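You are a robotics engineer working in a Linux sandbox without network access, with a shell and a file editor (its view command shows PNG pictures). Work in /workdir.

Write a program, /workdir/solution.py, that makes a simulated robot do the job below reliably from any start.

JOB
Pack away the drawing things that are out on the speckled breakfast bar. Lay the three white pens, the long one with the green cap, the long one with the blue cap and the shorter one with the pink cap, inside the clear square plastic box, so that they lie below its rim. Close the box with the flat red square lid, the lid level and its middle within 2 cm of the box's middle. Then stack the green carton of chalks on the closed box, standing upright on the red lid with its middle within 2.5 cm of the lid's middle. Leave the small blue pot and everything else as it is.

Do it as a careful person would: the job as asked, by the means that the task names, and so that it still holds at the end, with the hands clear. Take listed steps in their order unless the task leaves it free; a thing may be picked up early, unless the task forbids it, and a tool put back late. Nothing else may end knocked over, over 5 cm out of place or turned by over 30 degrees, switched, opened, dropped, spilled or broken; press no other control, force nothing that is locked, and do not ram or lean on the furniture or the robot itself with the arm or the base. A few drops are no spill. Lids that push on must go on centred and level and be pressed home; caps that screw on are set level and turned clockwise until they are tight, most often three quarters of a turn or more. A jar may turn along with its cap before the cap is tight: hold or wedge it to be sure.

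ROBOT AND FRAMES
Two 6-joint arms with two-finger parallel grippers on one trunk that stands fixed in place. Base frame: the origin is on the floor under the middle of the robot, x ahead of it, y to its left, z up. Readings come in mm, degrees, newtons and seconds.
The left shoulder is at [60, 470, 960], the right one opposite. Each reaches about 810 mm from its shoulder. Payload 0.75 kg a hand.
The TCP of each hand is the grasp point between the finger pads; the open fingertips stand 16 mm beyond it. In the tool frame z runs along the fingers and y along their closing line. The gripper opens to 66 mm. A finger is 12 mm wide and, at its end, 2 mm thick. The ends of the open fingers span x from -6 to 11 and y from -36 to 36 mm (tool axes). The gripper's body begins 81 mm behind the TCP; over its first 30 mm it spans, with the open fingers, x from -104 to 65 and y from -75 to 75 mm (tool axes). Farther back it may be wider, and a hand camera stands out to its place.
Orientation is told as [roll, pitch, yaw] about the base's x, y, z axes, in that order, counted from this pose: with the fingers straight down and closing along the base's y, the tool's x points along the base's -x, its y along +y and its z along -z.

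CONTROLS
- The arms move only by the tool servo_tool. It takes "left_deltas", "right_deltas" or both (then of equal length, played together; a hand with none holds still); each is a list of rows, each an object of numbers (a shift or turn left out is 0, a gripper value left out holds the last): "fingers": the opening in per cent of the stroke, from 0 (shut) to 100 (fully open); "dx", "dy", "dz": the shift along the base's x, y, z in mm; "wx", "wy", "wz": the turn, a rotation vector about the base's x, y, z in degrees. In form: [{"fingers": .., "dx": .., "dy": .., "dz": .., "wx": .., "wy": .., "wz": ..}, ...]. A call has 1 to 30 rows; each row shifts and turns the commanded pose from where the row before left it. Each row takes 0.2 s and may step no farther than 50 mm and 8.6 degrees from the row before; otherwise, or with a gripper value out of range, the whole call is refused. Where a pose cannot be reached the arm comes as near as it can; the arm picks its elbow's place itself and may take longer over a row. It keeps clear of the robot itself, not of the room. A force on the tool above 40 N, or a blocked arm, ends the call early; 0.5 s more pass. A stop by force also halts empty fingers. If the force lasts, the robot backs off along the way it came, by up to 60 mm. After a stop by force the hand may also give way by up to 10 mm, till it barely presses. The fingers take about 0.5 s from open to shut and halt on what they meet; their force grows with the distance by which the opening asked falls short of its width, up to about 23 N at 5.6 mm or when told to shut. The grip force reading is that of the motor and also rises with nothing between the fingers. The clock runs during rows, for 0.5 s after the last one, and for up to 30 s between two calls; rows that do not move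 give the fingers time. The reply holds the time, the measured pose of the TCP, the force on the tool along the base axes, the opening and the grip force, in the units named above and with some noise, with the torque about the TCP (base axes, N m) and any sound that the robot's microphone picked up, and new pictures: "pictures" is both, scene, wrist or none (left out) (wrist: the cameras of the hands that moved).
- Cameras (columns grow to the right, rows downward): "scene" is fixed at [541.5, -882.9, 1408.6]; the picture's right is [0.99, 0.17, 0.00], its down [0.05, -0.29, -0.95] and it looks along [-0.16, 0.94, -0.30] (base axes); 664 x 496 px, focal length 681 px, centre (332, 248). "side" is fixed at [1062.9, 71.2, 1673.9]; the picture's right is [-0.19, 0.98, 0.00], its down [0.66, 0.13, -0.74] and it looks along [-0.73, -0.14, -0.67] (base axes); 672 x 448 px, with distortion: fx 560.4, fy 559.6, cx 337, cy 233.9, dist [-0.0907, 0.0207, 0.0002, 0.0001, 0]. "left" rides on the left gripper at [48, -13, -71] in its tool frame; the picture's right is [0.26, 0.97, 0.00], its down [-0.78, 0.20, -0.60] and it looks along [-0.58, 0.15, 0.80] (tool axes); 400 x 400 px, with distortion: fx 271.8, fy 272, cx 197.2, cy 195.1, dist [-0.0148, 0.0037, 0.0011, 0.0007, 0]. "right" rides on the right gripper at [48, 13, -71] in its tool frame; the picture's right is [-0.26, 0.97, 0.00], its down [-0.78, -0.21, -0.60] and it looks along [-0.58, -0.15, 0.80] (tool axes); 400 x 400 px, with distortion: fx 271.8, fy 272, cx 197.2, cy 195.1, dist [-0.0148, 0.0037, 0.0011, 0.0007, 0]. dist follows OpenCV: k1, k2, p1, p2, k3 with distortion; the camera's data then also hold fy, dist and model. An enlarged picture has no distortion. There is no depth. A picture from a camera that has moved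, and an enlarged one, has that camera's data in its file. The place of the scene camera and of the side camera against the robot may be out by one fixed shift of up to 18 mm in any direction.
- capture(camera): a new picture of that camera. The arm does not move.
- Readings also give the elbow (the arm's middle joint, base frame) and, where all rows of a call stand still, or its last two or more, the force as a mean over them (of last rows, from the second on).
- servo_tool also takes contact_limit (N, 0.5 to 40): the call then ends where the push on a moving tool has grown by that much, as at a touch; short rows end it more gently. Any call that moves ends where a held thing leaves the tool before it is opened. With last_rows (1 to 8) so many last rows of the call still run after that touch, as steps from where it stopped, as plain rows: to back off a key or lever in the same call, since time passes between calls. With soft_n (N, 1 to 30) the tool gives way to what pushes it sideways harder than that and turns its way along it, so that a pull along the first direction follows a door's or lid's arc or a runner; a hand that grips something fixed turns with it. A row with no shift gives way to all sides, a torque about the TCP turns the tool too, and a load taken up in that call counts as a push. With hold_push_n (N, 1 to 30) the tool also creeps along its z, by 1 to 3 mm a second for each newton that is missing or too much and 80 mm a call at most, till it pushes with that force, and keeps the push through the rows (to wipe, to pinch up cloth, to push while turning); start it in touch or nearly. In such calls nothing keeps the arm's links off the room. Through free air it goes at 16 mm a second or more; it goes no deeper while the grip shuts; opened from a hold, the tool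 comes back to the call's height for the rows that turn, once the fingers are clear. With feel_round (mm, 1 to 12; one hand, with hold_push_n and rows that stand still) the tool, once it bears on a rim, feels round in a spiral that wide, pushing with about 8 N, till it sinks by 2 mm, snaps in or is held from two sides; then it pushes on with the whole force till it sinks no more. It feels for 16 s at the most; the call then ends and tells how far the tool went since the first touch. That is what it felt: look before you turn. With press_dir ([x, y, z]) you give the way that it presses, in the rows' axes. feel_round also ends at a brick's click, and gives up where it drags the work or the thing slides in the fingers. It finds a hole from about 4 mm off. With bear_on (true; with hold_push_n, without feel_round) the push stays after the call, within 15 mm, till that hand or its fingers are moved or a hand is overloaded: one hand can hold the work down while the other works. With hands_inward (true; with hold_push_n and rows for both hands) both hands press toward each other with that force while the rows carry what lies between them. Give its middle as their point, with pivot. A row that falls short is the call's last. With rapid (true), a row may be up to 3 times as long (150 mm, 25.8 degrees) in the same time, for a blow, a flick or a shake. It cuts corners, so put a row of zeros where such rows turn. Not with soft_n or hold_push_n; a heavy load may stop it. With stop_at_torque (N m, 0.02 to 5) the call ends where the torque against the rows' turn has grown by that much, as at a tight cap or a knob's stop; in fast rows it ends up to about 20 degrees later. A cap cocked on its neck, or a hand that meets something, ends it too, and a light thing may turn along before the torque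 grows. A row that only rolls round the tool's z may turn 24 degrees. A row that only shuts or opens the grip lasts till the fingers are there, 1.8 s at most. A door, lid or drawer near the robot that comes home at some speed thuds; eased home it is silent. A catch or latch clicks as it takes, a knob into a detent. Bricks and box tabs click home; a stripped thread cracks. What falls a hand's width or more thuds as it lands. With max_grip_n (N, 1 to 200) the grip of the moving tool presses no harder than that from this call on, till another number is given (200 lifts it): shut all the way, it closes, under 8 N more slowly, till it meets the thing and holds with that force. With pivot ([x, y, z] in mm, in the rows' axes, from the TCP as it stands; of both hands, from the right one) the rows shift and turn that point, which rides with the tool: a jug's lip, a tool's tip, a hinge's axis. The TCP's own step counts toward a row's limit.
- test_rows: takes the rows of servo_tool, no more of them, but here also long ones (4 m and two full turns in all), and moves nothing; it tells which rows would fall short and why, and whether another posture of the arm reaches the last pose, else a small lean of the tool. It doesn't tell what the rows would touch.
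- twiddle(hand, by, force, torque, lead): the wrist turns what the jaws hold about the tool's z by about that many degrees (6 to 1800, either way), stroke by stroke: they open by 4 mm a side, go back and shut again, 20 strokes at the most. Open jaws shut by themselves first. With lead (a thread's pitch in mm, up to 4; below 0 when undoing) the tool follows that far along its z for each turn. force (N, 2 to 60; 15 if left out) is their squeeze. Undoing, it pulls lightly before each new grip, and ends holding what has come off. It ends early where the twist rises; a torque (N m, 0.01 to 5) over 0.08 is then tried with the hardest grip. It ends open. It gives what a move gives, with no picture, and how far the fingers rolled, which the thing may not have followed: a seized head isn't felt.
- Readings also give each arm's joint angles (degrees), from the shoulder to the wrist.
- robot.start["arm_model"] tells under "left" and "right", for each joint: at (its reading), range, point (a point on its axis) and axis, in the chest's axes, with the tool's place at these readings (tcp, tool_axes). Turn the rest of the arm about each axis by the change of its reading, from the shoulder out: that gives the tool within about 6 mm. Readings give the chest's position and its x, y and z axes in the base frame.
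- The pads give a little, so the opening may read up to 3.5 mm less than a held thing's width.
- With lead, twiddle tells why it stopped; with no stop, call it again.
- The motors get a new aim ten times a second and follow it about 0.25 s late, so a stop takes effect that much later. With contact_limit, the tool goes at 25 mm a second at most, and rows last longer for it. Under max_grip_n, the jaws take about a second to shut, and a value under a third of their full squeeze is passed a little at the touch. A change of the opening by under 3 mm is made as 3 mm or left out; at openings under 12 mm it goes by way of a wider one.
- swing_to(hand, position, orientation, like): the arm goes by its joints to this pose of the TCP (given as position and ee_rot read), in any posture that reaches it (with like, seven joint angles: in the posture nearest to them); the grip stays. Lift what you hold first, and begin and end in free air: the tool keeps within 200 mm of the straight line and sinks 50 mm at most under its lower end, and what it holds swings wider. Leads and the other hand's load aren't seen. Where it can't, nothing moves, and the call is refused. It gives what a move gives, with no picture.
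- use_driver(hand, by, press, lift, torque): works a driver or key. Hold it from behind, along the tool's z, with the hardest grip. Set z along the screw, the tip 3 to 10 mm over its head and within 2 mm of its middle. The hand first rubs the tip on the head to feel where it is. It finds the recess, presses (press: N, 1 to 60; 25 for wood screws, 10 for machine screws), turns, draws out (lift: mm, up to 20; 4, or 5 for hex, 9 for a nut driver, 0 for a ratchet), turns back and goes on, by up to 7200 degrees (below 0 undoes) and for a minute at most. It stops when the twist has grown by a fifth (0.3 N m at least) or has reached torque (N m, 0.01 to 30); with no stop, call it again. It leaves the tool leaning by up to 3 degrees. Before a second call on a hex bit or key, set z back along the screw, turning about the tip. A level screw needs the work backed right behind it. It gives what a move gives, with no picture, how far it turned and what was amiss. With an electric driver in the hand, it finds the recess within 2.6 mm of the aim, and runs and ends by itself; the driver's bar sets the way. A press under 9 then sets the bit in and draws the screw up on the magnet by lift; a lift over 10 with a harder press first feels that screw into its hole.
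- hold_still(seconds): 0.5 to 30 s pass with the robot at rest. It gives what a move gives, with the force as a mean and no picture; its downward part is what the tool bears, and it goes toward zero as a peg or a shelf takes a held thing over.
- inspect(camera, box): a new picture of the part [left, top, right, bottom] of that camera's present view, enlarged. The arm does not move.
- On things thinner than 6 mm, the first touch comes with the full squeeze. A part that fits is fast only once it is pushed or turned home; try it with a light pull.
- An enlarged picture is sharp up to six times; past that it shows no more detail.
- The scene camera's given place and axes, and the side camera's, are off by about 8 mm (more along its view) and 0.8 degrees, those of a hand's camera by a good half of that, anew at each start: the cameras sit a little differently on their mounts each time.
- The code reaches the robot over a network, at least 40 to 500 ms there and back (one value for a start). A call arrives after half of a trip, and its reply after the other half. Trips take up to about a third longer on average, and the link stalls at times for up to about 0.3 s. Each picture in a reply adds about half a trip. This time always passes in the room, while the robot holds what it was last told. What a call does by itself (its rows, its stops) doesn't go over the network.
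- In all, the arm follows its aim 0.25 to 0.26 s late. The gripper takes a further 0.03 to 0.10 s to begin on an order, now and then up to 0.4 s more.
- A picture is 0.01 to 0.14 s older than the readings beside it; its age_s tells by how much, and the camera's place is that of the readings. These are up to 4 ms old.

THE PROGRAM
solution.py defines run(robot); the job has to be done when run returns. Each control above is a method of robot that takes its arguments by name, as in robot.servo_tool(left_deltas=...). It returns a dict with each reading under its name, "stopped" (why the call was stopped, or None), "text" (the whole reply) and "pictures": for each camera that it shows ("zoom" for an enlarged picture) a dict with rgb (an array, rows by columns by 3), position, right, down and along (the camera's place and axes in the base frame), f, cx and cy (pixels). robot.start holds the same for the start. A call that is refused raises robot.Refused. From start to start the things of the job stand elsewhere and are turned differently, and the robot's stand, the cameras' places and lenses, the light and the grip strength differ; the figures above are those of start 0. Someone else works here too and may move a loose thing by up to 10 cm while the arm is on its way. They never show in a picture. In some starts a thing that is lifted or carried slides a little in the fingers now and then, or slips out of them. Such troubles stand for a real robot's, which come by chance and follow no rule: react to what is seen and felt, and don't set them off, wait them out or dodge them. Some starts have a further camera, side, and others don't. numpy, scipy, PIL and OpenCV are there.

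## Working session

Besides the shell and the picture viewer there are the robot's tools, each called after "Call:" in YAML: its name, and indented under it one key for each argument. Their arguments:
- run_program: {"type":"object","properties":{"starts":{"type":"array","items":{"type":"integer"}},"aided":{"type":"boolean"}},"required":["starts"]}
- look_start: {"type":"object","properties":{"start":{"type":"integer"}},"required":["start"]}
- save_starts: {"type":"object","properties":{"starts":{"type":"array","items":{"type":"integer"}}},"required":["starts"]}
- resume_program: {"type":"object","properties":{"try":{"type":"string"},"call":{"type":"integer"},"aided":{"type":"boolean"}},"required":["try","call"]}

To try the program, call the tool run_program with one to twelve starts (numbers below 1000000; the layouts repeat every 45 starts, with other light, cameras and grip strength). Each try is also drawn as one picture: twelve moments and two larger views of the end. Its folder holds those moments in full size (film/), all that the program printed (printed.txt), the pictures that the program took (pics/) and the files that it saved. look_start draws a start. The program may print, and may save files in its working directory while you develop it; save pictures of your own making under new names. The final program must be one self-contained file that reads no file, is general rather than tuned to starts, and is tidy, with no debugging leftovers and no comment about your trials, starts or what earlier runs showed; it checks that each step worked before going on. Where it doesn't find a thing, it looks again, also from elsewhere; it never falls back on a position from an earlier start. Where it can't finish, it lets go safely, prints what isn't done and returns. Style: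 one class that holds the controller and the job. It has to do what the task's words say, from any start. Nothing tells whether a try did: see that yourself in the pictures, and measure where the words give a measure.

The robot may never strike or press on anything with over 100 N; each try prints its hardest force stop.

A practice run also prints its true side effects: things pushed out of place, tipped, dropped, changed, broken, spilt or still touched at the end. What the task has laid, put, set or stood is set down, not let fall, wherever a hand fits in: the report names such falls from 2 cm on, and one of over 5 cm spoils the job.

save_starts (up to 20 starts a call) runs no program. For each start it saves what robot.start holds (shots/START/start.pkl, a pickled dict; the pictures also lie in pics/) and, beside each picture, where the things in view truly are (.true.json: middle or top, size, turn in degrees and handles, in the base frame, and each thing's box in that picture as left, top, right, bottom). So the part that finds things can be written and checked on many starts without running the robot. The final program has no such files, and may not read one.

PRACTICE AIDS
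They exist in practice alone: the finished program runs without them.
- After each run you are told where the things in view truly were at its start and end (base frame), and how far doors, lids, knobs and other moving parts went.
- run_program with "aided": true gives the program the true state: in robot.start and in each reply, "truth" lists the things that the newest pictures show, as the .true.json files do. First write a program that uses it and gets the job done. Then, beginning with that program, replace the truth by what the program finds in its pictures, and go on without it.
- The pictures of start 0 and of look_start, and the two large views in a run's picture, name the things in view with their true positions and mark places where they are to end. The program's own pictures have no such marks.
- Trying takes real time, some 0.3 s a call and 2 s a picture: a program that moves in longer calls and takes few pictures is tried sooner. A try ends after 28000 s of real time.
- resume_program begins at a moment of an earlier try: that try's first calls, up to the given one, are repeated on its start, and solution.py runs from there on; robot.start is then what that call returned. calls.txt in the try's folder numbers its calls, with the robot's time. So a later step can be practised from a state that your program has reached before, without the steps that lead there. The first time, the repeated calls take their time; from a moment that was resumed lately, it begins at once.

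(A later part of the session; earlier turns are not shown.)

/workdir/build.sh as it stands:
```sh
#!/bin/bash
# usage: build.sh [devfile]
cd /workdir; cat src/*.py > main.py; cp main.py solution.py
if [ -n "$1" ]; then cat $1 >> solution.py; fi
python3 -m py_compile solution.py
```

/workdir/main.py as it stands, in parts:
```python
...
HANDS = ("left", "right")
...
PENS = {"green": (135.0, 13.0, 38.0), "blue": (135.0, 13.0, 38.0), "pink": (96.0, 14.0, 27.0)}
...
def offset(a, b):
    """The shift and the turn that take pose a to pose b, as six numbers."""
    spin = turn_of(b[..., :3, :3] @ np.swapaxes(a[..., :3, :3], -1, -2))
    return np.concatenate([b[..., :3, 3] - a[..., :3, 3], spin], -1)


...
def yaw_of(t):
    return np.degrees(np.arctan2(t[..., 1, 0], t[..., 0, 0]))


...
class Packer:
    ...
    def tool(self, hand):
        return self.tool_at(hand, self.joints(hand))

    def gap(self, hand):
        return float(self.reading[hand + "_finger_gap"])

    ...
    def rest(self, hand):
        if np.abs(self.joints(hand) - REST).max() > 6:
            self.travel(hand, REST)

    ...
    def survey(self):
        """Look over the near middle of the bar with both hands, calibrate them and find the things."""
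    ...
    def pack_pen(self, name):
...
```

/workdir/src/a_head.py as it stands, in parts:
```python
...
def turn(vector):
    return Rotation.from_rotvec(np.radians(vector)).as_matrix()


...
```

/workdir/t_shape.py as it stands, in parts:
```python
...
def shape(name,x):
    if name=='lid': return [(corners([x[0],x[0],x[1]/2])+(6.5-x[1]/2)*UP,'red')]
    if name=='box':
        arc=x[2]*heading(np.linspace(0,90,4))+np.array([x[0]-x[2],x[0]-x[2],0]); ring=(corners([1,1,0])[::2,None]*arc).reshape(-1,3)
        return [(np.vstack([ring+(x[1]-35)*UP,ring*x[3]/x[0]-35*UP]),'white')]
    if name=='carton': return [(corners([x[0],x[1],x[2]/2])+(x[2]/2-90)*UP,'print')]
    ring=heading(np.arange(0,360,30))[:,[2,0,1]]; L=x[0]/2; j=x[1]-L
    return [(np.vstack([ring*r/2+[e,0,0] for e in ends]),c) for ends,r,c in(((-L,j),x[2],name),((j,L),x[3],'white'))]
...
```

```bash
cd /workdir; cat src/d_find.py
```

```text
    # ------------------------------------------------------------------ finding things

    @staticmethod
    def chroma(view, sigma):
        """Per pixel, the logarithms of red and of blue against green."""
        light = np.log(blur(view.rgb.astype(np.float32), sigma) + 8)
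        return light[..., [0, 2]] - light[..., 1:2]

    def colours(self, view):
        """Per colour of the job, how well each pixel fits it (0 to 1), the bar's own tint taken off."""
        if not hasattr(view, "colours"):
            a, b = np.moveaxis(self.chroma(view, 0.7) - np.float32(self.tint[view.hand]), -1, 0)
            grey = blur(view.rgb.astype(np.float32).mean(-1), 0.6)
            spots = cv2.morphologyEx(grey, cv2.MORPH_BLACKHAT, np.ones((7, 7), np.uint8)) / (blur(grey, 3) + 10)
            plain = 1 - ramp(cv2.morphologyEx(spots, cv2.MORPH_CLOSE, np.ones((7, 7), np.uint8)), 0.05, 0.2)
            neutral = (1 - ramp(np.abs(a + 0.3 * b), 0.08, 0.25)) * ramp(grey, 50, 80)
            green = ramp(-a - 0.6 * b, 0.1, 0.7)
            view.colours = {
                "red": ramp(a + 0.8 * np.minimum(b, 0), 0.1, 0.9),
                "green": green,
                "print": cv2.morphologyEx(green, cv2.MORPH_CLOSE, np.ones((15, 15), np.uint8)),
                "blue": ramp(np.minimum(b - 0.2, -1.2 * a - 0.05), 0, 0.4),
                "pink": ramp(np.minimum(a - 0.03, b - 0.08), 0, 0.22) * (1 - ramp(a - b, 0.2, 0.4)),
                "white": neutral * (0.7 * ramp(b, -0.02, 0.17) + 0.3 * plain)}
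        return view.colours

    def parts(self, name):
        """The convex parts of a thing that stand out: their corners in its own frame, and their colour."""
        half = HALVES[name]
        if name in PENS:
            ring, joint = heading(np.arange(0, 360, 30))[:, [2, 0, 1]] * half[1], PENS[name][2] - half[0]
            spans = [((-half[0], joint), name)] + [((joint, half[0]), "white")] * (name not in self.packed)
            return [(np.vstack([ring + [x, 0, 0] for x in ends]), colour) for ends, colour in spans]
        if name == "box":
            arc = BOX_CORNER * heading(np.linspace(0, 90, 4)) + half - [BOX_CORNER, BOX_CORNER, 0.5]
            points = (corners([1, 1, 1])[:, None] * arc).reshape(-1, 3)
            return [(points - BOX_TAPER * np.sign(points) * [1, 1, 0] * (points[:, 2:] < 0), "white")]
        if name == "lid":
            plate = [corners([LID / 2 - inset, LID / 2 - inset, rise]) for inset, rise in ((0.6, 2.2), (2.6, PLATE / 2))]
            return [(np.vstack(plate) + (PLUG_DEPTH / 2 - 0.3) * UP, "red")]
        return [(corners(half), "print")]

    def layers(self, name):
        """Level cuts through a thing: colour, height over its middle, span along x, half width, rim."""
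        x, y, z = HALVES[name]
        if name in PENS:
            joint = PENS[name][2] - x
            return [(name, 0, (-x, joint), y, 8)] + [("white", 0, (joint, x), y, 8)] * (name not in self.packed)
        return {"box": [("white", h, (-x, x), y, 30) for h in (5 - z, z - 3)],
                "lid": [("red", z, (-x, x), y, 20)],
                "carton": [("print", h, (-x, x), y, 15) for h in (10 - z, 0, z - 10)]}[name]

    @staticmethod
    def hidden(eye, points, blocks):
        """Which points lie behind one of the blocks as seen from the eye, or from each of several."""
        behind = np.zeros(eye.shape[:-1] + points.shape[:-1], bool)
        for t, half in blocks.values():
            start = ((eye - t[:3, 3]) @ t[:3, :3])[..., None, :]
            run = (points - t[:3, 3]) @ t[:3, :3] - start + 1e-6
            middle, spread = -start / run, np.abs(half / run)
            enter, leave = (middle - spread).max(-1), (middle + spread).min(-1)
            behind = behind | ((enter < leave) & (enter < 0.99) & (leave > 0))
        return behind

    def screens(self, name):
        """The things that can hide this one."""
        skip = [name, *PENS] + ["box"] * (name not in PENS or name in self.packed)
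        return self.thing_blocks(skip)

    def visible(self, view, points, name):
        seen = self.sample(view.open, self.project(view, points))
        seen[seen] = ~self.hidden(view.pose[:3, 3], points[seen], {**self.screens(name), **view.blocks})
        return seen

    def guesses(self, name, views, middle, reach):
        """The best level poses of a thing round this middle, from its colours in the views."""
        cell = 2.5 if name in PENS else 4.0
        size = np.hypot(*HALVES[name][:2]) + 30
        axes = [np.arange(-r - size, r + size, cell) + m for m, r in zip(middle, np.broadcast_to(reach, 2))]
        shape, span = tuple(map(len, axes)), np.arange(-int(size / cell), int(size / cell) + 1) * cell
        evidence = []
        for colour, height, *_ in self.layers(name):
            points = grid(*axes, [middle[2] + height])
            total, count = np.zeros((2, len(points)), np.float32)
            for view in views:
                seen = self.visible(view, points, name) & ((points[:, 0] > self.edge) | (colour != "white"))
                total[seen] += self.sample(self.colours(view)[colour], self.project(view, points[seen]))
                count += seen
            evidence.append(((total + 0.03) / (count + 0.1)).reshape(shape))
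        yaws = np.arange(0, {"box": 90, "lid": 90, "carton": 180}.get(name, 360), 5)
        best, best_yaw = np.full(shape, -1.0), np.zeros(shape)
        for yaw in yaws:
            x, y, _ = (grid(span, span, [0]) @ about(2, yaw)).T.reshape(3, len(span), -1)
            scores = []
            for image, (_, _, (low, high), half, rim) in zip(evidence, self.layers(name)):
                out = np.maximum.reduce([low - x, x - high, np.abs(y) - half])
                core, ring = 1 - ramp(out, -cell, 0), ramp(out, 0, cell) * (out < rim)
                scores.append(cv2.filter2D(image, -1, np.float32(core / core.sum() - 0.7 * ring / ring.sum())))
            score = (np.mean(scores, 0) + np.min(scores, 0)) / 2
            best_yaw[score > best] = yaw
            best = np.maximum(best, score)
        spots = grid(*axes, [middle[2]]).reshape(*shape, 3)
        best[np.any(np.abs(spots - middle)[..., :2] > reach, -1) | (spots[..., 0] < self.edge)] = -1
        found = []
        while len(found) < 3 and best.max() > 0.12:
            at = np.unravel_index(best.argmax(), shape)
            found.append(pose(spots[at], about(2, best_yaw[at])))
            best[np.linalg.norm(spots - spots[at], axis=-1) < 25] = -1
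        return found

    def outline(self, view, points, spacing=4.0):
        """Points along the outline of a convex part in a view, and the outward normals in the picture."""
        pixels = self.project(view, points)
        ring = cv2.convexHull(np.float32(pixels), returnPoints=False)[:, 0]
        runs = pixels[np.roll(ring, -1)] - pixels[ring]
        marks = np.r_[0, np.cumsum(np.linalg.norm(runs, axis=1))]
        where = np.linspace(0, marks[-1], int(np.clip(marks[-1] / spacing, 1, 200)), endpoint=False)
        side, share = np.divmod(np.interp(where, marks, np.arange(len(marks))), 1)
        side, share = np.minimum(side.astype(int), len(ring) - 1), share[:, None]
        spots = points[ring[side]] * (1 - share) + points[np.roll(ring, -1)[side]] * share
        return spots, unit(runs[side] + 1e-9)[:, ::-1] * [1, -1]

    def fit(self, name, views, start, loose=False, reach=9.0, leash=10.0):
        """Fit a thing's outline to the views; unless loose, it keeps its tilt and its height.

        Returns its pose, how many spots of the outline are in sight, what share of them was met,
        how loosely they fix the pose, and how well the inside has the thing's colour.
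        """
        spread = leash * np.array([1, 1, 0.7, 0.6, 0.6, 0.7] if loose else [1, 1, 0.001, 0.001, 0.001, 0.7])
        parts, t = self.parts(name), start
        swell = np.array([SWELL.get(colour, (0.0, 0.4)) for _, colour in parts])
        spread = np.r_[spread, swell[:, 1]]
        for reach in (reach, reach, 0.6 * reach, 3.0, 2.5):
            rates, miss, count = [np.zeros((0, len(spread)))], [np.zeros(0)], 0
            for view in views:
                for k, (part, colour) in enumerate(parts):
                    points, normals = self.outline(view, carry(t, part))
                    seen = self.visible(view, points, name)
                    if not seen.any():
                        continue
                    points, normals = points[seen], normals[seen]
                    pixels = self.project(view, points) + swell[k, 0] * normals
                    shift, fall = self.find_steps(self.colours(view)[colour], pixels, normals, reach)
                    rate = self.pose_rates(self.pixel_rates(view, points), points, t[:3, 3])
                    rate = np.c_[np.sum(rate * normals[..., None], 1), np.eye(len(parts))[[k] * len(points)]]
                    good, count = fall > (0.15 if colour == "white" else 0.2), count + len(points)
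                    rates.append(rate[good])
                    miss.append(shift[good])
            rates, miss, step = np.vstack(rates), np.concatenate(miss), np.zeros(len(spread))
            gone = np.r_[offset(start, t), np.zeros(len(parts))]
            for scale in (2 * reach, reach, reach / 2, max(reach / 3, 1.2)):
                weight = 0.4 / (1 + ((rates @ step - miss) / scale) ** 2) ** 2
                normal = (rates.T * weight) @ rates + np.diag(1 / spread ** 2)
                step = np.linalg.solve(normal, (rates.T * weight) @ miss - gone / spread ** 2)
            t = moved(t, step[:3], step[3:6])
        found = Record(pose=t, count=count, met=np.sum(np.abs(rates @ step - miss) < 1.4) / (count + 5),
                       doubt=np.sqrt(np.diag(np.linalg.inv(normal))[:6]).max(), filling=self.filling(name, views, t))
        found.good = found.met > 0.5 and found.filling > 0.55
        return found

    def filling(self, name, views, t):
        """How well the views show the thing's colours where it would be at this pose (0 to 1)."""
        shares = []
        for part, colour in self.parts(name):
            points = carry(t, part.mean(0) + grid(*[np.linspace(-0.4, 0.4, 5)] * 3) * np.ptp(part, axis=0) * [1, 0.7, 0.7])
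            values = np.concatenate([self.sample(self.colours(view)[colour], self.project(view, points))
                                     [self.visible(view, points, name)] for view in views])
            shares.append((values.sum() + 1.5) / (len(values) + 5))
        return min(shares)

    def find(self, name, views, middle, reach):
        """Look for a thing in these views, round a place; says whether it is now known."""
        rests = {"lid": [POT_HEIGHT, BOX_HEIGHT - PLUG_DEPTH / 2, 0.0],
                 "carton": [0.0] + [BOX_HEIGHT + PLATE] * ("box" in self.things and self.closed())}
        fits = [self.fit(name, views, guess, loose=name == "lid")
                for rest in rests.get(name, [BOX_WALL * (name in self.packed)])
                for guess in self.guesses(name, views, np.r_[middle[:2], BAR + rest + HALVES[name][2]], reach)]
        fits = [f for f in fits if f.good and f.doubt < (5 if name in self.packed else 2.5)]
        if fits:
            self.know(name, max(fits, key=lambda f: f.met * f.filling).pose)
        return bool(fits)

    def know(self, name, t):
        """Note where a thing is; what lies in the box goes along with it."""
        if name == "box" and name in self.things:
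            t = t @ pose(rotation=about(2, -90 * np.round(yaw_of(np.linalg.inv(self.things[name]) @ t) / 90)))
            for pen in self.packed:
                self.things[pen] = t @ np.linalg.inv(self.things[name]) @ self.things[pen]
        self.things[name] = t
        self.lost.discard(name)

    def review(self, view, names=()):
        """Check the known places against a view, and bring those of the named things up to date.

        Returns the names of the things that it confirms; raises Trouble if one has gone.
        """
        confirmed, gone = set(), set()
        for name in set(self.thing_blocks()) - self.packed - self.lost - {"pot"}:
            found = self.fit(name, [view], self.things[name], leash=3.0)
            shift = np.abs(offset(self.things[name], found.pose)).max()
            if found.good and found.count >= 25 and shift < 8:
                confirmed.add(name)
                if name in names:
                    self.know(name, found.pose)
            elif view.placed and found.count >= 40 and (found.met < 0.2 or found.filling < 0.3 or found.good):
                gone.add(name)
        self.lost |= gone
        if gone:
            raise Trouble(f"not seen where expected: {', '.join(sorted(gone))}")
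        return confirmed

    # ------------------------------------------------------------------ looking round

    def viewpoint(self, hand, points, screens, distances, rises, alone):
        """The merit and the joints of the best free pose from which a hand's camera sees the points."""
        far, rise, azimuth, roll = grid(distances, rises, np.arange(0, 360, 24), np.arange(0, 360, 30)).T
        axes = about(2, azimuth + 7 * rise) @ about(1, 90 + rise) @ about(2, roll)
        cameras = pose(points.mean(0) - far[:, None] * (axes @ unit(np.array([0.0, -0.1, 1.0]))), axes)
        q = self.joints_for(hand, cameras @ np.linalg.inv(self.mount(hand)))
        free = (self.leeway(q) > 4) & (np.abs(q[:, 3]) < 80)
        free[free] = self.clearance(hand, q[free], STROKE, alone=alone) > 25
        if not free.any():
            return -np.inf, None
        q, cameras = q[free], cameras[free]
        picture = self.robot.start["pictures"][hand]
        eye = Record(hand=hand, rgb=picture["rgb"], lens=self.lens(picture), gap=STROKE, pose=cameras)
        screens = {**screens, **({} if alone else self.arm_blocks(OTHER[hand]))}
        seen = self.sample(self.open_part(eye), self.project(eye, points)) & ~self.hidden(cameras[:, :3, 3], points, screens)
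        before = np.array(self.looked_from[hand][-8:] + [np.full(6, 999.0)])
        novelty = np.minimum(np.linalg.norm((q[:, None] - before) * JOINT_COST, axis=2).min(1), 45)
        merit = (150 * seen.mean(1) + novelty - 40 * cameras[:, 2, 2] - 0.05 * far[free]
                 - 0.3 * np.linalg.norm((q - self.joints(hand)) * JOINT_COST, axis=1))
        return merit.max(), q[merit.argmax()]

    def look(self, points, screens, hands=HANDS, distances=(270, 330, 400), rises=(40, 55, 70, 85), alone=True):
        """Bring the better placed of these hands' cameras to see the points, and take a picture.

        With alone, the other arm makes way unless it holds something.
        """
        options = [(*self.viewpoint(hand, points, screens, distances, rises, alone and not self.held[OTHER[hand]]), hand)
                   for hand in hands if not self.held[hand]]
        _, q, hand = max(options, key=lambda option: option[0], default=(0, None, None))
        if q is None:
            raise Trouble("no camera can be brought to look there")
        if alone and not self.held[OTHER[hand]]:
            self.rest(OTHER[hand])
        self.looked_from[hand].append(q)
        self.travel(hand, q)
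        self.set_gap(hand, STROKE)
        return self.snap(hand)

    def look_at(self, name, t=None, **options):
        t = self.things[name] if t is None else t
        points = carry(t, grid(*[[-1.2, -0.6, 0, 0.6, 1.2]] * 2, [-1, 1]) * HALVES[name])
        return self.look(points, self.screens(name), **options)

    def search(self, name):
        """Look for a thing from one new place after another, first round where it was last."""
        views, height = [], BAR + HALVES[name][2]
        for wide in [False] * 3 * (name in self.things) + [True] * 5:
            middle, reach = (WORK_MIDDLE, WORK_REACH) if wide else (self.things[name][:2, 3], np.array([135, 135]))
            spots = grid(*(np.arange(m - r, m + r + 1, 27) for m, r in zip(middle, reach)), [height])
            spots = spots[spots[:, 0] > self.edge]
            for t, half in self.screens(name).values():
                spots = spots[self.block_distance(spots, t, half) > 0]
            times = sum((self.visible(view, spots, name) for view in views), np.zeros(len(spots)))
            spots = spots[times <= np.percentile(times, 10)]
            away = np.linalg.norm(spots[:, :2] - self.things["box"][:2, 3] if wide and "box" in self.things
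                                  else spots[:, :2] - middle, axis=1)
            spots = spots[np.linalg.norm(spots - spots[away.argmin()], axis=1) < 170]
            views.append(self.look(spots, self.screens(name)))
            if self.find(name, views, middle, reach):
                if len(views) == 1:
                    views.append(self.look_at(name))
                    self.find(name, views, self.things[name][:2, 3], 20)
                return
        raise Trouble(f"the {name} was not found")

    def survey(self):
        """Look over the near middle of the bar with both hands, calibrate them and find the things."""
        self.fences = {"low": (pose([750, 0, 1000]), [500, 900, 100]), "far": (pose([830, 0, 1200]), [300, 900, 500]),
                       **{hand: (pose([650, -780 * MIRROR[hand], 1200]), [300, 380, 300]) for hand in HANDS}}
        views = []
        for hand in sorted(HANDS, key=lambda hand: abs(self.reading[hand + "_position"][1])):
            for x, y in ((400, 0), (400, 170), (540, 150), (580, 0), (540, -130), (400, -180), (370, -60), (450, 60)):
                spots = grid([-90, -30, 30, 90], [-90, -30, 30, 90], [0]) + [x, -MIRROR[hand] * y, BAR]
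                views.append(self.look(spots, {}, [hand], (310, 360, 410)))
        self.build_map(views)
        views = [view for view in views if view.placed]
        self.lost = {name for name in THINGS if not self.find(name, views, WORK_MIDDLE, WORK_REACH)}
        self.merge_views(views)
        self.search_lost()
        self.things["pot"] = pose(np.r_[self.things["lid"][:2, 3], BAR + POT_HEIGHT / 2], about(2, yaw_of(self.things["lid"])))
        self.box_home = self.things["box"][:3, 3]
        self.fence_in()

    def search_lost(self):
        for name in THINGS:
            if name in self.lost:
                self.search(name)

    def fence_in(self):
        """Keep the arms out of the parts of the bar where nothing of the job is."""
        x, y = np.array([t[:2, 3] for t in self.things.values()]).T
        back = self.things["pot"][0, 3] + 135
        behind = y[x > back - 110]
        side = min(behind.min(initial=np.inf), self.things["box"][1, 3]) - 95
        self.fences = {"back": (pose([back + 400, side - 400, 1200]), [400, 400, 400]),
                       "right": (pose([self.edge + 440, y.min() - 700, 1000]), [400, 400, 180])}
```

```bash
cd /workdir; cat src/e_job.py src/z_tail.py; cat t_plan.py off.py dev1.py lib.py
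```

```text
    # ------------------------------------------------------------------ planning and gripping

    def merits(self, hand, tools, backs, enough=9.0, **options):
        """How much room the hand has at these poses and on its way there; -inf where it has none.

        The way comes from the poses shifted by backs.
        """
        q = self.joints_for(hand, np.stack([moved(tools, share * backs) for share in (0, 0.4, 1)]))
        leeway = np.minimum(self.leeway(q).min(0), 50 - np.abs(q[0] - q[2]).max(-1))
        room = np.where(leeway > 0, enough, -np.inf)
        for joints, spare in zip(q, (0, 2, 8)):
            open_ = room > 1
            room[open_] = np.minimum(room[open_], self.clearance(hand, joints[open_], alone=True, **options) - spare)
        return np.where(room > 1, room + 0.3 * np.minimum(leeway, 12) - 0.01 * np.abs(q[0, :, 3]), -np.inf)

    def choose(self, name, grips, backs, bonus, gap, then, **options):
        """The best grip on a thing after which it can also be put where it belongs, or None."""
        ranked = []
        for hand in HANDS:
            merits = bonus + self.merits(hand, grips, backs, gap=gap, skip=[name], **options)
            ranked += [(merits[k], hand, k) for k in np.argsort(-merits)[:400] if np.isfinite(merits[k])]
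        best, tried = None, []
        for merit, hand, k in sorted(ranked, reverse=True):
            if len(tried) >= 40 or (best and (merit < best.merit or len(tried) >= 12)):
                break
            if any(other == hand and np.abs(offset(grips[j], grips[k])).max() < 9 for other, j in tried):
                continue
            tried.append((hand, k))
            load = Record(name=name, pose=np.linalg.inv(grips[k]) @ self.things[name])
            merit += min(0.0, then(hand, load, self.joints_for(hand, grips[k])).merit - 8)
            if merit > (best.merit if best else -np.inf):
                best = Record(merit=merit, hand=hand, load=load, back=backs[k], gap=gap)
        return best

    def best_pose(self, hand, tools, backs, bonus, near, **options):
        """The best of these poses, those near the given joint readings preferred."""
        way = np.linalg.norm((self.joints_for(hand, tools) - near) * JOINT_COST, axis=1)
        merits = bonus - 0.03 * way + self.merits(hand, tools, backs, **options)
        k = merits.argmax()
        return Record(merit=merits[k], index=k, tool=tools[k], back=np.broadcast_to(backs, (len(tools), 3))[k])

    def come_to(self, hand, tool, back, within=1.2):
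        """Move the last stretch to a pose, trimming the aim a little short of it."""
        short = moved(tool, 13 * unit(back))
        self.slide(hand, short, 12)
        self.settle(hand, short, 1.5 * within, 3)
        self.slide(hand, tool, 6)
        if self.settle(hand, tool, within, 2) > 6:
            raise Trouble(f"the {hand} hand did not get to its place")

    def take(self, plan, widths, force=200.0):
        """Go to a thing, look at it once more from close by, and shut the fingers on it."""
        hand, name = plan.hand, plan.load.name
        to_grip = np.linalg.inv(plan.load.pose)
        self.rest(OTHER[hand])
        for attempt in range(2):
            hover = self.joints_for(hand, moved(self.things[name] @ to_grip, plan.back))
            self.set_gap(hand, next((gap for gap in (STROKE, 45) if self.clearance(hand, hover, gap)[0] > 12), plan.gap))
            self.travel(hand, hover)
            if name in self.review(self.snap(hand), THINGS) or attempt:
                break
            if name not in self.review(self.look_at(name), [name]):
                self.lost.add(name)
                raise Trouble(f"the {name} is not to be seen")
        self.set_gap(hand, plan.gap)
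        self.come_to(hand, self.things[name] @ to_grip, plan.back)
        self.set_gap(hand, 0, force)
        if not widths[0] < self.gap(hand) < widths[1]:
            self.lost.add(name)
            self.set_gap(hand, max(plan.gap, self.gap(hand) + 8))
            self.slide(hand, moved(self.tool(hand), plan.back))
            raise Trouble(f"the fingers did not get hold of the {name}")
        self.held[hand] = Record(name=name, pose=plan.load.pose, widths=widths)
        return hand

    def holder(self, name):
        return next((hand for hand, load in self.held.items() if load and load.name == name), None)

    def check_hold(self, hand):
        if self.gap(hand) < self.held[hand].widths[0]:
            name = self.held[hand].name
            self.let_go(hand, self.gap(hand))
            self.lost.add(name)
            raise Trouble(f"the {name} has left the fingers")

    def let_go(self, hand, gap):
        load, self.held[hand] = self.held[hand], None
        self.things[load.name] = self.tool(hand) @ load.pose
        self.set_gap(hand, gap)

    def push(self, spot, direction, distance, depth, **options):
        """Push an upright face along a direction, the fingertips reaching down past a spot on its upper edge."""
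        lean, roll, flip = grid(np.arange(-20, 61, 10), np.arange(-45, 46, 15), [0, 180]).T
        facing = about(2, np.degrees(np.arctan2(direction[1], direction[0])))
        axes = facing @ about(0, roll) @ about(1, -lean) @ about(2, flip) @ TOOL_DOWN
        plans = []
        for gap, chosen in ((56.0, roll == 0), (0.0, np.ones(len(roll), bool))):
            tips = np.vstack([self.finger_points(gap, side, np.linspace(0, 0.5, 30)) for side in (-1, 1)])
            tips = carry(pose(rotation=axes[chosen]), tips)
            drop = tips[..., 2].min(1)
            lead = np.where(tips[..., 2] < drop[:, None] + depth, tips @ direction, -np.inf).max(1)
            across = np.cross(UP, direction)
            aside = (axes[chosen] @ [FINGER_MIDDLE, 0, TIP - 3]) @ across
            starts = pose(spot - np.outer(lead + 9, direction) - np.outer(drop + depth, UP) - np.outer(aside, across),
                          axes[chosen])
            run = (distance + 9) * direction
            bonus = 5.0 * (gap > 0) - 0.04 * np.abs(lean[chosen] - 15) - 0.04 * np.abs(roll[chosen])
            for hand in HANDS:
                ends = self.leeway(self.joints_for(hand, moved(starts, run))) > 0
                plan = self.best_pose(hand, starts, 50 * UP, np.where(ends, bonus, -np.inf), self.joints(hand),
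                                      gap=gap, **options)
                plans.append((plan.merit, hand, gap, plan.tool))
        merit, hand, gap, start = max(plans, key=lambda plan: plan[0])
        if not np.isfinite(merit):
            raise Trouble("no hand can push there")
        self.rest(OTHER[hand])
        self.set_gap(hand, max(gap, 40))
        self.travel(hand, self.joints_for(hand, moved(start, 50 * UP)))
        self.review(self.snap(hand))
        self.set_gap(hand, gap)
        self.come_to(hand, start, 50 * UP, 1.5)
        for share in (0.5, 0.85, 1.0):
            self.slide(hand, moved(start, share * run), 5)
        self.settle(hand, moved(start, run), 1.5, 2)
        self.slide(hand, moved(start, run - 8 * direction + 6 * UP), 8)
        self.slide(hand, moved(start, run - 10 * direction + 55 * UP))
        return hand

    # ------------------------------------------------------------------ the pens

    def plan_pen(self, name):
        t, (reach, radius, _) = self.things[name], HALVES[name]
        along, pitch, roll, flip = grid(np.linspace(-0.6, 0.6, 7) * reach, np.arange(-45, 46, 7.5),
                                        np.arange(-24, 25, 6), [0, 180]).T
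        axes = about(2, yaw_of(t)) @ about(0, roll) @ about(1, pitch) @ about(2, flip) @ TOOL_DOWN
        lowest = (corners([5, radius + 2, 0]) @ axes[:, 2, :, None])[..., 0].min(1)
        grip = np.c_[np.full(len(axes), FINGER_MIDDLE), np.zeros(len(axes)), TIP + (radius - 0.3 + lowest) / axes[:, 2, 2]]
        grips = pose(t[:3, 3] + np.outer(along, t[:3, 0]) - (axes @ grip[..., None])[..., 0], axes)
        bonus = -0.04 * np.abs(pitch) - 0.006 * roll ** 2 - 0.002 * along ** 2
        plans = [self.choose(name, grips, -60 * unit(axes[:, :, 2] - 0.4 * UP), bonus + extra, gap, self.pen_place, low=True)
                 for gap, extra in ((27.0, 1.5), (21.0, 0.0))]
        return max(filter(None, plans), key=lambda plan: plan.merit, default=None)

    def pen_place(self, hand, load, near):
        """The best pose in which to let go of a pen in the box, its lower end just over the floor."""
        box, (reach, radius, _) = self.things["box"], HALVES[load.name]
        yaws = np.arange(45, 360, 90 if reach > BOX / 2 - 20 else 45)
        yaw, lane, along, pitch, roll = grid(yaws, np.arange(-36, 37, 12), [-14, 0, 14],
                                             np.array([-15, -8, 0, 8, 15]) * 57.3 / reach, [-20, -10, 0, 10, 20]).T
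        level = box[:3, :3] @ about(2, yaw)
        rise = BOX_WALL + 4 + radius + reach * np.abs(np.sin(np.radians(pitch))) - BOX_HEIGHT / 2
        pens = pose(box[:3, 3] + (level @ np.c_[along, lane, rise][..., None])[..., 0], level @ about(1, pitch) @ about(0, roll))
        ends = carry(pens, np.array([[-reach, 0, 0], [reach, 0, 0]]))
        fits = self.box_distance(ends, True).min(1) > radius + 3
        bonus = -0.15 * np.abs(pitch) - 0.04 * np.abs(roll) + 0.08 * np.abs(lane) * (not self.packed)
        tools = pens[fits] @ np.linalg.inv(load.pose)
        for other in self.packed:
            line = carry(pens, np.outer(np.linspace(-reach, reach, 9), [1, 0, 0]))
            bonus += 0.6 * np.minimum(self.block_distance(line, self.things[other], HALVES[other]).min(1) - radius - 7, 0)
        hopeful = np.argsort(-bonus[fits] + 99 * (self.leeway(self.joints_for(hand, tools)) < 0))[:350]
        return self.best_pose(hand, tools[hopeful], 88 * UP, bonus[fits][hopeful], near, gap=22.0, low=True, inside=True,
                              load=load, skip=self.packed)

    def make_room(self, name, merit):
        """Slide the box a little away from a pen that lies too close to it; says whether it did."""
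        box, options = self.things["box"], []
        for direction, distance in ((heading(yaw_of(box) + turn_), d) for turn_ in (0, 90, 180, 270) for d in (22, 40)):
            goal = moved(box, distance * direction)
            rim = carry(goal, self.parts("box")[0][0])
            walls = np.vstack([carry(goal, grid(np.linspace(-1, 1, 9), np.linspace(-1, 1, 9), [-1, 0, 1]) * HALVES["box"] * 0.97), rim])
            others = self.thing_blocks(["box", *self.packed]).values()
            if (np.linalg.norm(goal[:3, 3] - self.box_home) < 44 and goal[0, 3] > self.edge + 62
                    and direction @ unit(box[:3, 3] - self.things[name][:3, 3]) > 0.3
                    and all(self.block_distance(walls, *block).min() > 10 for block in others)):
                self.know("box", goal)
                plan = self.plan_pen(name)
                self.know("box", box)
                if plan and plan.merit > merit + 2:
                    options.append((plan.merit - 0.03 * distance, distance, direction))
        if options:
            _, distance, direction = max(options, key=lambda option: option[0])
            self.push(box[:3, 3] + (BOX / 2 - BOX_WALL) * direction + BOX_HEIGHT / 2 * UP, direction, distance, 16, inside=True)
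            self.know("box", moved(box, distance * direction))
            self.lost.add("box")
            self.search_lost()
        return bool(options)

    def pack_pen(self, name):
        if not self.holder(name):
            plan = self.plan_pen(name)
            if (not plan or plan.merit < 3) and self.make_room(name, plan.merit if plan else -np.inf):
                plan = self.plan_pen(name)
            if not plan:
                raise Trouble(f"no hand can get at the {name} pen")
            hand = self.take(plan, (7, 18))
            self.slide(hand, moved(self.tool(hand), plan.back))
        hand = self.holder(name)
        self.check_hold(hand)
        place = self.pen_place(hand, self.held[hand], self.joints(hand))
        if not np.isfinite(place.merit):
            raise Trouble(f"the {name} pen cannot be brought into the box as it is held")
        in_box = np.linalg.inv(self.things["box"]) @ place.tool
        self.travel(hand, self.joints_for(hand, moved(place.tool, place.back)))
        if "box" not in self.review(self.snap(hand), ["box"]):
            self.review(self.look_at("box"), ["box"])
        self.check_hold(hand)
        self.come_to(hand, self.things["box"] @ in_box, place.back, 2.0)
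        self.check_hold(hand)
        self.let_go(hand, 22)
        self.packed.add(name)
        self.slide(hand, moved(self.tool(hand), place.back))
        self.confirm_packed(name, hand)

    def confirm_packed(self, name, hand):
        """See that a pen's cap lies on the floor of the box, and that the whole pen fits in from there."""
        self.set_gap(hand, STROKE)
        views, expected = [self.snap(hand)], self.things[name]
        for _ in range(3):
            if self.find(name, views, self.things["box"][:2, 3], 100):
                t, length = self.things[name], 2 * HALVES[name][0]
                flipped = t @ pose([PENS[name][2] - length, 0, 0], about(2, 180))
                for t in sorted((t, flipped), key=lambda t: -t[:3, 0] @ expected[:3, 0]):
                    ends = carry(t, np.outer([-0.5, 0.5], [length, 0, 0]))
                    if self.box_distance(ends, True).min() > -6:
                        self.things[name] = t
                        return
            views.append(self.look_at("box", rises=(70, 85)))
        self.packed.discard(name)
        self.lost.add(name)
        raise Trouble(f"the {name} pen is not seen in the box")

    # ------------------------------------------------------------------ the lid

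    @staticmethod
    def lid_grips(t, azimuth, tilt, flip):
        """Poses in which the fingers pinch the edge of a level lid, pointing at its middle."""
        toward = about(2, yaw_of(t) + azimuth)
        axes = toward @ about(1, 90 + tilt) @ about(2, flip)
        reach = (LID / 2 - LID_BITE) / np.cos(np.radians(wrap(azimuth, 90)))
        return pose(t[..., :3, 3] - reach[..., None] * toward[..., 0] - axes @ [FINGER_MIDDLE, 0, TIP], axes)

    def plan_lid(self):
        azimuth, tilt, flip = grid((np.arange(0, 360, 90)[:, None] + np.arange(-30, 31, 10)).ravel(),
                                   [3, 7, 11, 16, 22], [-90, 90]).T
        grips = moved(self.lid_grips(self.things["lid"], azimuth, tilt, flip), 0.5 * UP)
        backs = -55 * unit(grips[:, :3, 2] * [1, 1, 0])
        pot = self.block_distance(carry(grips, self.finger_points(0, 1, [0])), self.things["pot"], HALVES["pot"] + 20 * UP)
        bonus = np.where(pot.min(1) > 0, -0.25 * np.abs(tilt - 4) - 0.006 * wrap(azimuth, 90) ** 2, -np.inf)
        return self.choose("lid", grips, backs, bonus, 32.0, self.lid_place, enough=12.0)

    def lid_place(self, hand, load, near):
        """The best pose in which to leave the lid on the box, so far short that a finger fits under it."""
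        tool = np.linalg.inv(load.pose)
        azimuth = np.degrees(np.arctan2(tool[1, 2], tool[0, 2]))
        side = azimuth - wrap(azimuth, 90)
        quarter, tilt = grid([0, 90, 180, 270], [3, 6, 9, 13, 17]).T
        box = self.things["box"]
        level = box[:3, :3] @ about(2, quarter)
        lids = pose(box[:3, 3] + (BOX_HEIGHT / 2 + HALVES["lid"][2]) * UP - LID_SHORT * level @ heading(side), level)
        tools = self.lid_grips(lids, np.full(len(tilt), azimuth), tilt, 90 * np.sign(tool[2, 1]) * -1)
        backs = -45 * unit(tools[:, :3, 2] * [1, 1, 0])
        bonus = (-0.3 * np.abs(tilt - 4) + 6 + np.minimum(self.merits(hand, tools, 45 * UP, gap=26.0, skip=["box"], load=load) - 9, 0))
        place = self.best_pose(hand, tools, backs, bonus, near, gap=26.0, skip=["box", "lid", *PENS], enough=12.0,
                               load=Record(name="lid", pose=load.pose))
        place.lid, place.direction = lids[place.index], level[place.index] @ heading(side)
        return place


def run(robot):
    Packer(robot).run()
from off import *
import sys
from lib import start
NAMES={'lid':'food box lid','carton':'chalks box','box':'food box','green':'green felt pen','blue':'blue felt pen','pink':'pink marker pen'}
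def world(s):
    p=Packer(FakeRobot(start(s))); T=truth(s); L=np.array(T['food box lid']['centre'],float)
    for n,d,yaw in (('lid',(0,0),0),('pot',(0,0),0),('green',(-88,120),0),('blue',(-88,370),0),('pink',(100,202),90)):
        p.things[n]=pose([L[0]+d[0],L[1]+d[1],BAR+HALVES[n][2]+50*(n=='lid')],about(2,yaw))
    for n in ('box','carton'): p.things[n]=pose([*T[NAMES[n]]['centre'][:2],BAR+HALVES[n][2]],about(2,T[NAMES[n]]['yaw']))
    p.edge=L[0]-135; p.box_home=p.things['box'][:3,3]; p.fence_in(); return p
def desc(p,plan,**o):
    if not plan: return 'NONE'
    g=p.things[plan.load.name]@np.linalg.inv(plan.load.pose); q=p.joints_for(plan.hand,g)
    return f"{plan.hand[0]} m{plan.merit:.1f} g{plan.gap:.0f} z{np.round(g[:3,2],2)} c{p.clearance(plan.hand,q,plan.gap,[plan.load.name],alone=True,**o)[0]:.0f} q{np.round(q).astype(int)}"
if __name__=='__main__':
  for s in map(int,sys.argv[1:]):
    p=world(s); out=[]
    for n in PENS:
        t=time.time(); plan=p.plan_pen(n); o=f'{s} {n} {desc(p,plan,low=True)}'
        if plan:
            g=p.things[n]@np.linalg.inv(plan.load.pose); pl=p.pen_place(plan.hand,plan.load,p.joints_for(plan.hand,g)); t_=pl.tool@plan.load.pose
            rel=np.linalg.inv(p.things['box'])@t_; o+=f' | place m{pl.merit:.1f} yaw {yaw_of(rel):.0f} {np.round(rel[:3,3])} pitch {57.3*rel[2,0]:.0f}'
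            p.things[n]=pose([*t_[:2,3],920],about(2,yaw_of(t_))); p.packed.add(n)
        if not plan or plan.merit<7 or len(sys.argv)<4: print(o,'%.1fs'%(time.time()-t))
# offline replay helpers
import pickle, numpy as np, importlib, time, cv2
import main as M
from main import *
from lib import truth
np.set_printoptions(precision=2,suppress=True,linewidth=200)
class FakeRobot:
    class Refused(Exception): pass
    def __init__(s,start): s.start=start
def load(path):
    log=pickle.load(open(path+'/log.pkl','rb'))
    p=Packer(FakeRobot(log[0][2])); views=[]
    for c,a,r in log[1:]:
        p.reading.update(r)
        if c=='capture' and a['camera'] in HANDS:
            views.append(p.make_view(a['camera'],r['pictures'][a['camera']]))
    return p,views,log

import pickle, time
class Dev(Packer):
    def __init__(s, robot):
        super().__init__(robot); s.log=[('start',{},robot.start)]
    def call(s, control, **a):
        r=super().call(control,**a); s.log.append((control,a,r))
        ex=[l for l in r['text'].split('\n') if ' hand ' in l]
        if ex or r.get('stopped'): print('!!',ex,r.get('stopped'))
        return r
    def follow(s,hand,path,*a,**k):
        super().follow(hand,path,*a,**k); q=np.atleast_2d(path)[-1]
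        print('follow',hand,q,s.joints(hand)-q,offset(s.tool_at(hand,q),s.tool(hand))[:3])
    def run(s):
        np.set_printoptions(precision=1,suppress=True,linewidth=200)
        T=pickle.loads(bytes.fromhex(TRUTH))[tuple(s.robot.start['pictures']['scene']['position'])]
        lid=np.array(T['food box lid']['centre']); mid=np.array([lid[0]+10,lid[1]+210,BAR])
        s.things={'low':Record(pose=pose([700,0,1000]),half=np.array([450,900,100])),'far':Record(pose=pose([830,0,1200]),half=np.array([300,900,500])),
                  'side':Record(pose=pose([650,-780,1200]),half=np.array([300,380,300]))}
        try:
            for hand in sorted(HANDS,key=lambda h:abs(s.reading[h+'_position'][1])):
                s.rest(OTHER[hand]); used=[]
                for k,(dx,dy) in enumerate([(0,0),(0,-170),(140,-100),(160,60),(0,150),(-50,0),(60,0),(0,-100)]):
                    q=s.viewpoints(hand,mid+[dx,dy,0],[300,350,400],[40,55,70,85])
                    if not len(q): print('none',hand,k); continue
                    cost=np.linalg.norm((q-s.joints(hand))*JOINT_COST,axis=1)*0.4
                    cam=s.tool_at(hand,q)@s.mount[hand]; cost=cost+60*(1+cam[:,2,2])
                    if used: cost-=np.minimum(np.linalg.norm((q[:,None]-np.array(used))*JOINT_COST,axis=2).min(1),45)
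                    s.travel(hand,q[cost.argmin()]); used.append(s.joints(hand)); s.snap(hand)
                for g in (40,20):
                    s.set_gap(hand,g); s.snap(hand)
                s.set_gap(hand,66)
                t=s.tool(hand); s.settle(hand,moved(t,[-8,5,4]))
        finally: pickle.dump(s.log,open('log.pkl','wb'))
def run(robot): Dev(robot).run()
import pickle, json, glob, numpy as np
def truth(s):
    d={}
    for f in sorted(glob.glob(f'shots/{s}/pics/*.true.json')):
        for t in json.load(open(f))['things']:
            d.setdefault(t['name'],t)
    return d
def start(s): return pickle.load(open(f'shots/{s}/start.pkl','rb'))
```

```bash
cd /workdir; python3 - <<'E'
s=open('src/a_head.py').read()
s=s.replace('''    return Rotation.from_rotvec(np.radians(vector)).as_matrix()
''','''    flat = Rotation.from_rotvec(np.radians(vector).reshape(-1, 3)).as_matrix()
    return flat.reshape(np.shape(vector) + (3,))
''')
open('src/a_head.py','w').write(s)
E
./build.sh; timeout 550 python3 t_plan.py 0 12
```

```text
0 green l m10.1 g27 z[ 0.26  0.3  -0.92] c8 q[  64   36   66  -21   88 -116] | place m10.4 yaw -45 [-8. -8. -7.] pitch -13 1.0s
0 blue l m14.1 g27 z[ 0.  0. -1.] c19 q[  27    1  115    0   64 -153] | place m10.3 yaw -45 [  8.   8. -22.] pitch 0 1.4s
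0 pink l m13.6 g27 z[ 0.1  -0.13 -0.99] c17 q[ 32  43  49   3  79 121] | place m8.0 yaw -90 [-36.   0.  -6.] pitch -18 0.8s
12 green r m13.4 g27 z[ 0.13  0.   -0.99] c10 q[ 42   5 110  -6  59  45] | place m10.9 yaw 135 [  0.   0. -22.] pitch -0 0.9s
12 blue r m13.5 g27 z[ 0.13  0.1  -0.99] c10 q[  60   41   53   -4   77 -119] | place m8.9 yaw 45 [ 0.  0. -7.] pitch -13 1.4s
12 pink NONE 0.2s
```

```bash
cd /workdir; timeout 550 python3 t_plan.py $(seq 0 29)
```

```text
1 pink l m-5.0 g27 z[-0.29 -0.71 -0.65] c2 q[ 21  43  63  51  80 109] | place m2.9 yaw 45 [-18.  -1.  -6.] pitch 18 0.6s
4 pink r m2.6 g27 z[ 0.3   0.26 -0.92] c2 q[ 42  33  70   0  54 129] | place m7.3 yaw 90 [36.  0. -6.] pitch -18 0.4s
7 pink l m1.8 g21 z[-0.   -0.5  -0.87] c1 q[ 20  37  65  30  69 101] | place m8.3 yaw -90 [-36.   0.  -6.] pitch 18 0.3s
11 pink l m1.9 g21 z[-0.22 -0.71 -0.67] c5 q[ 19  51  46  48  84 -69] | place m6.1 yaw -45 [-10.  10.  -6.] pitch 18 1.4s
12 pink NONE 0.2s
13 pink NONE 0.3s
14 pink r m3.1 g21 z[ 0.1   0.26 -0.96] c1 q[ 36  35  65   9  67 -58] | place m9.2 yaw 135 [-1. 18. -6.] pitch -18 0.4s
16 pink l m5.5 g27 z[-0.32 -0.61 -0.72] c9 q[ 13  39  67  42  88 -75] | place m5.6 yaw 135 [-17. -17.  -6.] pitch 18 1.2s
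19 pink l m5.1 g21 z[-0.25 -0.61 -0.75] c10 q[ 18  51  44  41  89 112] | place m6.1 yaw -45 [17. 17. -6.] pitch 18 1.0s
24 pink l m-1.7 g21 z[-0.32 -0.61 -0.72] c3 q[ 25  48  50  44  86 118] | place m5.4 yaw -45 [17. 17. -6.] pitch 18 0.8s
```

```bash
cd /workdir; cat > dev.py <<'E'

import pickle, time, traceback
TN={'lid':'food box lid','carton':'chalks box','box':'food box','green':'green felt pen','blue':'blue felt pen','pink':'pink marker pen'}
class Dev(Packer):
    def __init__(s, robot):
        np.set_printoptions(precision=1,suppress=True,linewidth=220)
        super().__init__(robot); s.log=[('start',{},robot.start)]; s.f=open('dev.txt','w'); s.views=[]; s.t0=time.time(); s.depth=0
    def note(s,*a):
        print('[%d t%.0f w%.0f]'%(len(s.log)-1,s.reading['time'],time.time()-s.t0),' '*s.depth,*a,file=s.f,flush=True)
    def call(s, control, **a):
        r=super().call(control,**a); s.log.append((control,a,r))
        ex=[l for l in r['text'].split('\n') if ' hand ' in l]
        if ex or r.get('stopped'): s.note('!!',ex,r.get('stopped'))
        return r
    def snap(s,hand):
        v=super().snap(hand); s.views.append((len(s.log)-1,v,dict(s.things)))
        s.note('snap',hand,'#%d'%(len(s.views)-1),v.placed,s.drift[hand][1] if v.placed else '', 'q',np.round(v.q).astype(int)); return v
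    def settle(s,hand,tool,*a,**k):
        n=len(s.log); m0=offset(s.tool(hand),tool); r=super().settle(hand,tool,*a,**k); s.note('settle',hand,m0,'->',offset(s.tool(hand),tool),len(s.log)-n); return r
    def know(s,name,t):
        old=s.things.get(name); super().know(name,t); t=s.things[name]
        s.note('know',name,t[:3,3],'yaw %.1f'%yaw_of(t),'tilt %.1f'%np.degrees(np.arccos(min(1,t[2,2]))),'' if old is None else offset(old,t))
    def set_gap(s,hand,gap,*a,**k):
        n=len(s.log); super().set_gap(hand,gap,*a,**k)
        if len(s.log)>n: s.note('gap',hand,gap,'->',s.gap(hand),s.reading[hand+'_grasp_force'])
    def dump(s):
        for _,v,_ in s.views: v.__dict__.pop('colours',None)
        st={k:v for k,v in s.__dict__.items() if k not in ('robot','f','log','views')}
        pickle.dump(s.log,open('log.pkl','wb')); pickle.dump((st,s.views),open('state.pkl','wb'))
def traced(name):
    def f(s,*a,**k):
        s.note('>',name,*[x for x in a if isinstance(x,(str,int,float))]); s.depth+=1
        try: r=getattr(Packer,name)(s,*a,**k)
        except Trouble as e: s.depth-=1; s.note('<',name,'TROUBLE',e); raise
        s.depth-=1
        if hasattr(r,'merit'): s.note('<',name,'merit %.1f'%r.merit,getattr(r,'hand',''))
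        elif isinstance(r,(set,bool,np.bool_)): s.note('<',name,r)
        return r
    return f
for n in 'survey search review take push plan_pen make_room pack_pen confirm_packed plan_lid close_box seat_lid stack_carton plan_carton recover watch_load'.split():
    if hasattr(Packer,n): setattr(Dev,n,traced(n))
def run(robot):
    d=Dev(robot)
    try: job(d)
    except Exception: d.note(traceback.format_exc()); print(traceback.format_exc()[-600:])
    finally: d.dump()
E
cat > j_pens.py <<'E'
def job(d):
    d.survey()
    for n in PENS: d.pack_pen(n)
    for h in HANDS: d.rest(h)
E
cat > build.sh <<'E'
#!/bin/bash
# usage: build.sh [jobfile]   (with a job file, dev.py is appended too)
cd /workdir; cat src/*.py > main.py; cp main.py solution.py
if [ -n "$1" ]; then cat dev.py $1 >> solution.py; fi
python3 -m py_compile solution.py
E
./build.sh j_pens.py
```

```text
(no output)
```

Call:
run_program:
  starts: [0]
  aided: true

```text
start 0: the program ran to its end; ended at 91 s after 37 calls; force stops 0; side effects: none; picture: runs/007_start0/film.png
truly, at the start (base frame, mm): green felt pen middle [362.0, 70.0, 916.0], turned 90.0 degrees; food box middle [398.0, 181.0, 945.0], turned 98.0 degrees; blue felt pen middle [362.0, 320.0, 916.0], turned 90.0 degrees; pink marker pen middle [550.0, 152.0, 917.0], turned 0.0 degrees; food box lid middle [450.0, -50.0, 966.0], turned 0.0 degrees; chalks box middle [655.0, 96.0, 1000.0], turned 0.0 degrees; dumpling press lever middle [430.0, -539.0, 1023.0], turned to 105.0 degrees (shut 0.0, open 105.0); dumpling press middle [430.0, -642.0, 935.0], turned 0.0 degrees; lettuce heart middle [564.0, -474.0, 942.0], turned 0.0 degrees; lettuce heart middle [571.0, -416.0, 940.0], turned 3.0 degrees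; salad board middle [565.0, -440.0, 915.0], turned 0.0 degrees; snack pot middle [450.0, -50.0, 935.0], turned 0.0 degrees; filled dumpling wrapper middle [600.0, -605.0, 931.0], turned 0.0 degrees; blue-sprig dumpling plate middle [600.0, -640.0, 919.0], turned 86.0 degrees; filled dumpling wrapper middle [600.0, -675.0, 931.0], turned 0.0 degrees
truly, at the end (base frame, mm): green felt pen middle [362.0, 70.0, 916.0], turned 90.0 degrees; food box middle [398.0, 181.0, 945.0], turned 98.0 degrees; blue felt pen middle [362.0, 320.0, 916.0], turned 90.0 degrees; pink marker pen middle [550.0, 152.0, 917.0], turned 0.0 degrees; food box lid middle [450.0, -50.0, 966.0], turned 0.0 degrees; chalks box middle [655.0, 96.0, 1000.0], turned 0.0 degrees; snack pot middle [450.0, -50.0, 935.0], turned 0.0 degrees; bunch of chrysanthemums middle [740.0, -181.0, 1142.0], turned 0.0 degrees; tall glass vase middle [750.0, -190.0, 1027.0], turned 0.0 degrees
truly, parts that move: dumpling press lever turns from 0 (shut) to 105 (open) degrees: 105 at the start, 105 to 105 on the way, 105 at the end
ine 1401, in f
    try: r=getattr(Packer,name)(s,*a,**k)
           ~~~~~~~~~~~~~~~~~~~~^^^^^^^^^^
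  File "solution.py", line 1078, in survey
    self.lost = {name for name in THINGS if not self.find(name, views, WORK_MIDDLE, WORK_REACH)}
                                                ~~~~~~~~~^^^^^^^^^^^^^^^^^^^^^^^^^^^^^^^^^^^^^^
  File "solution.py", line 962, in find
    "carton": [0.0] + [BOX_HEIGHT + PLATE] * ("box" in self.things and self.closed())}
                                                                       ^^^^^^^^^^^
AttributeError: 'Dev' object has no attribute 'closed'
```

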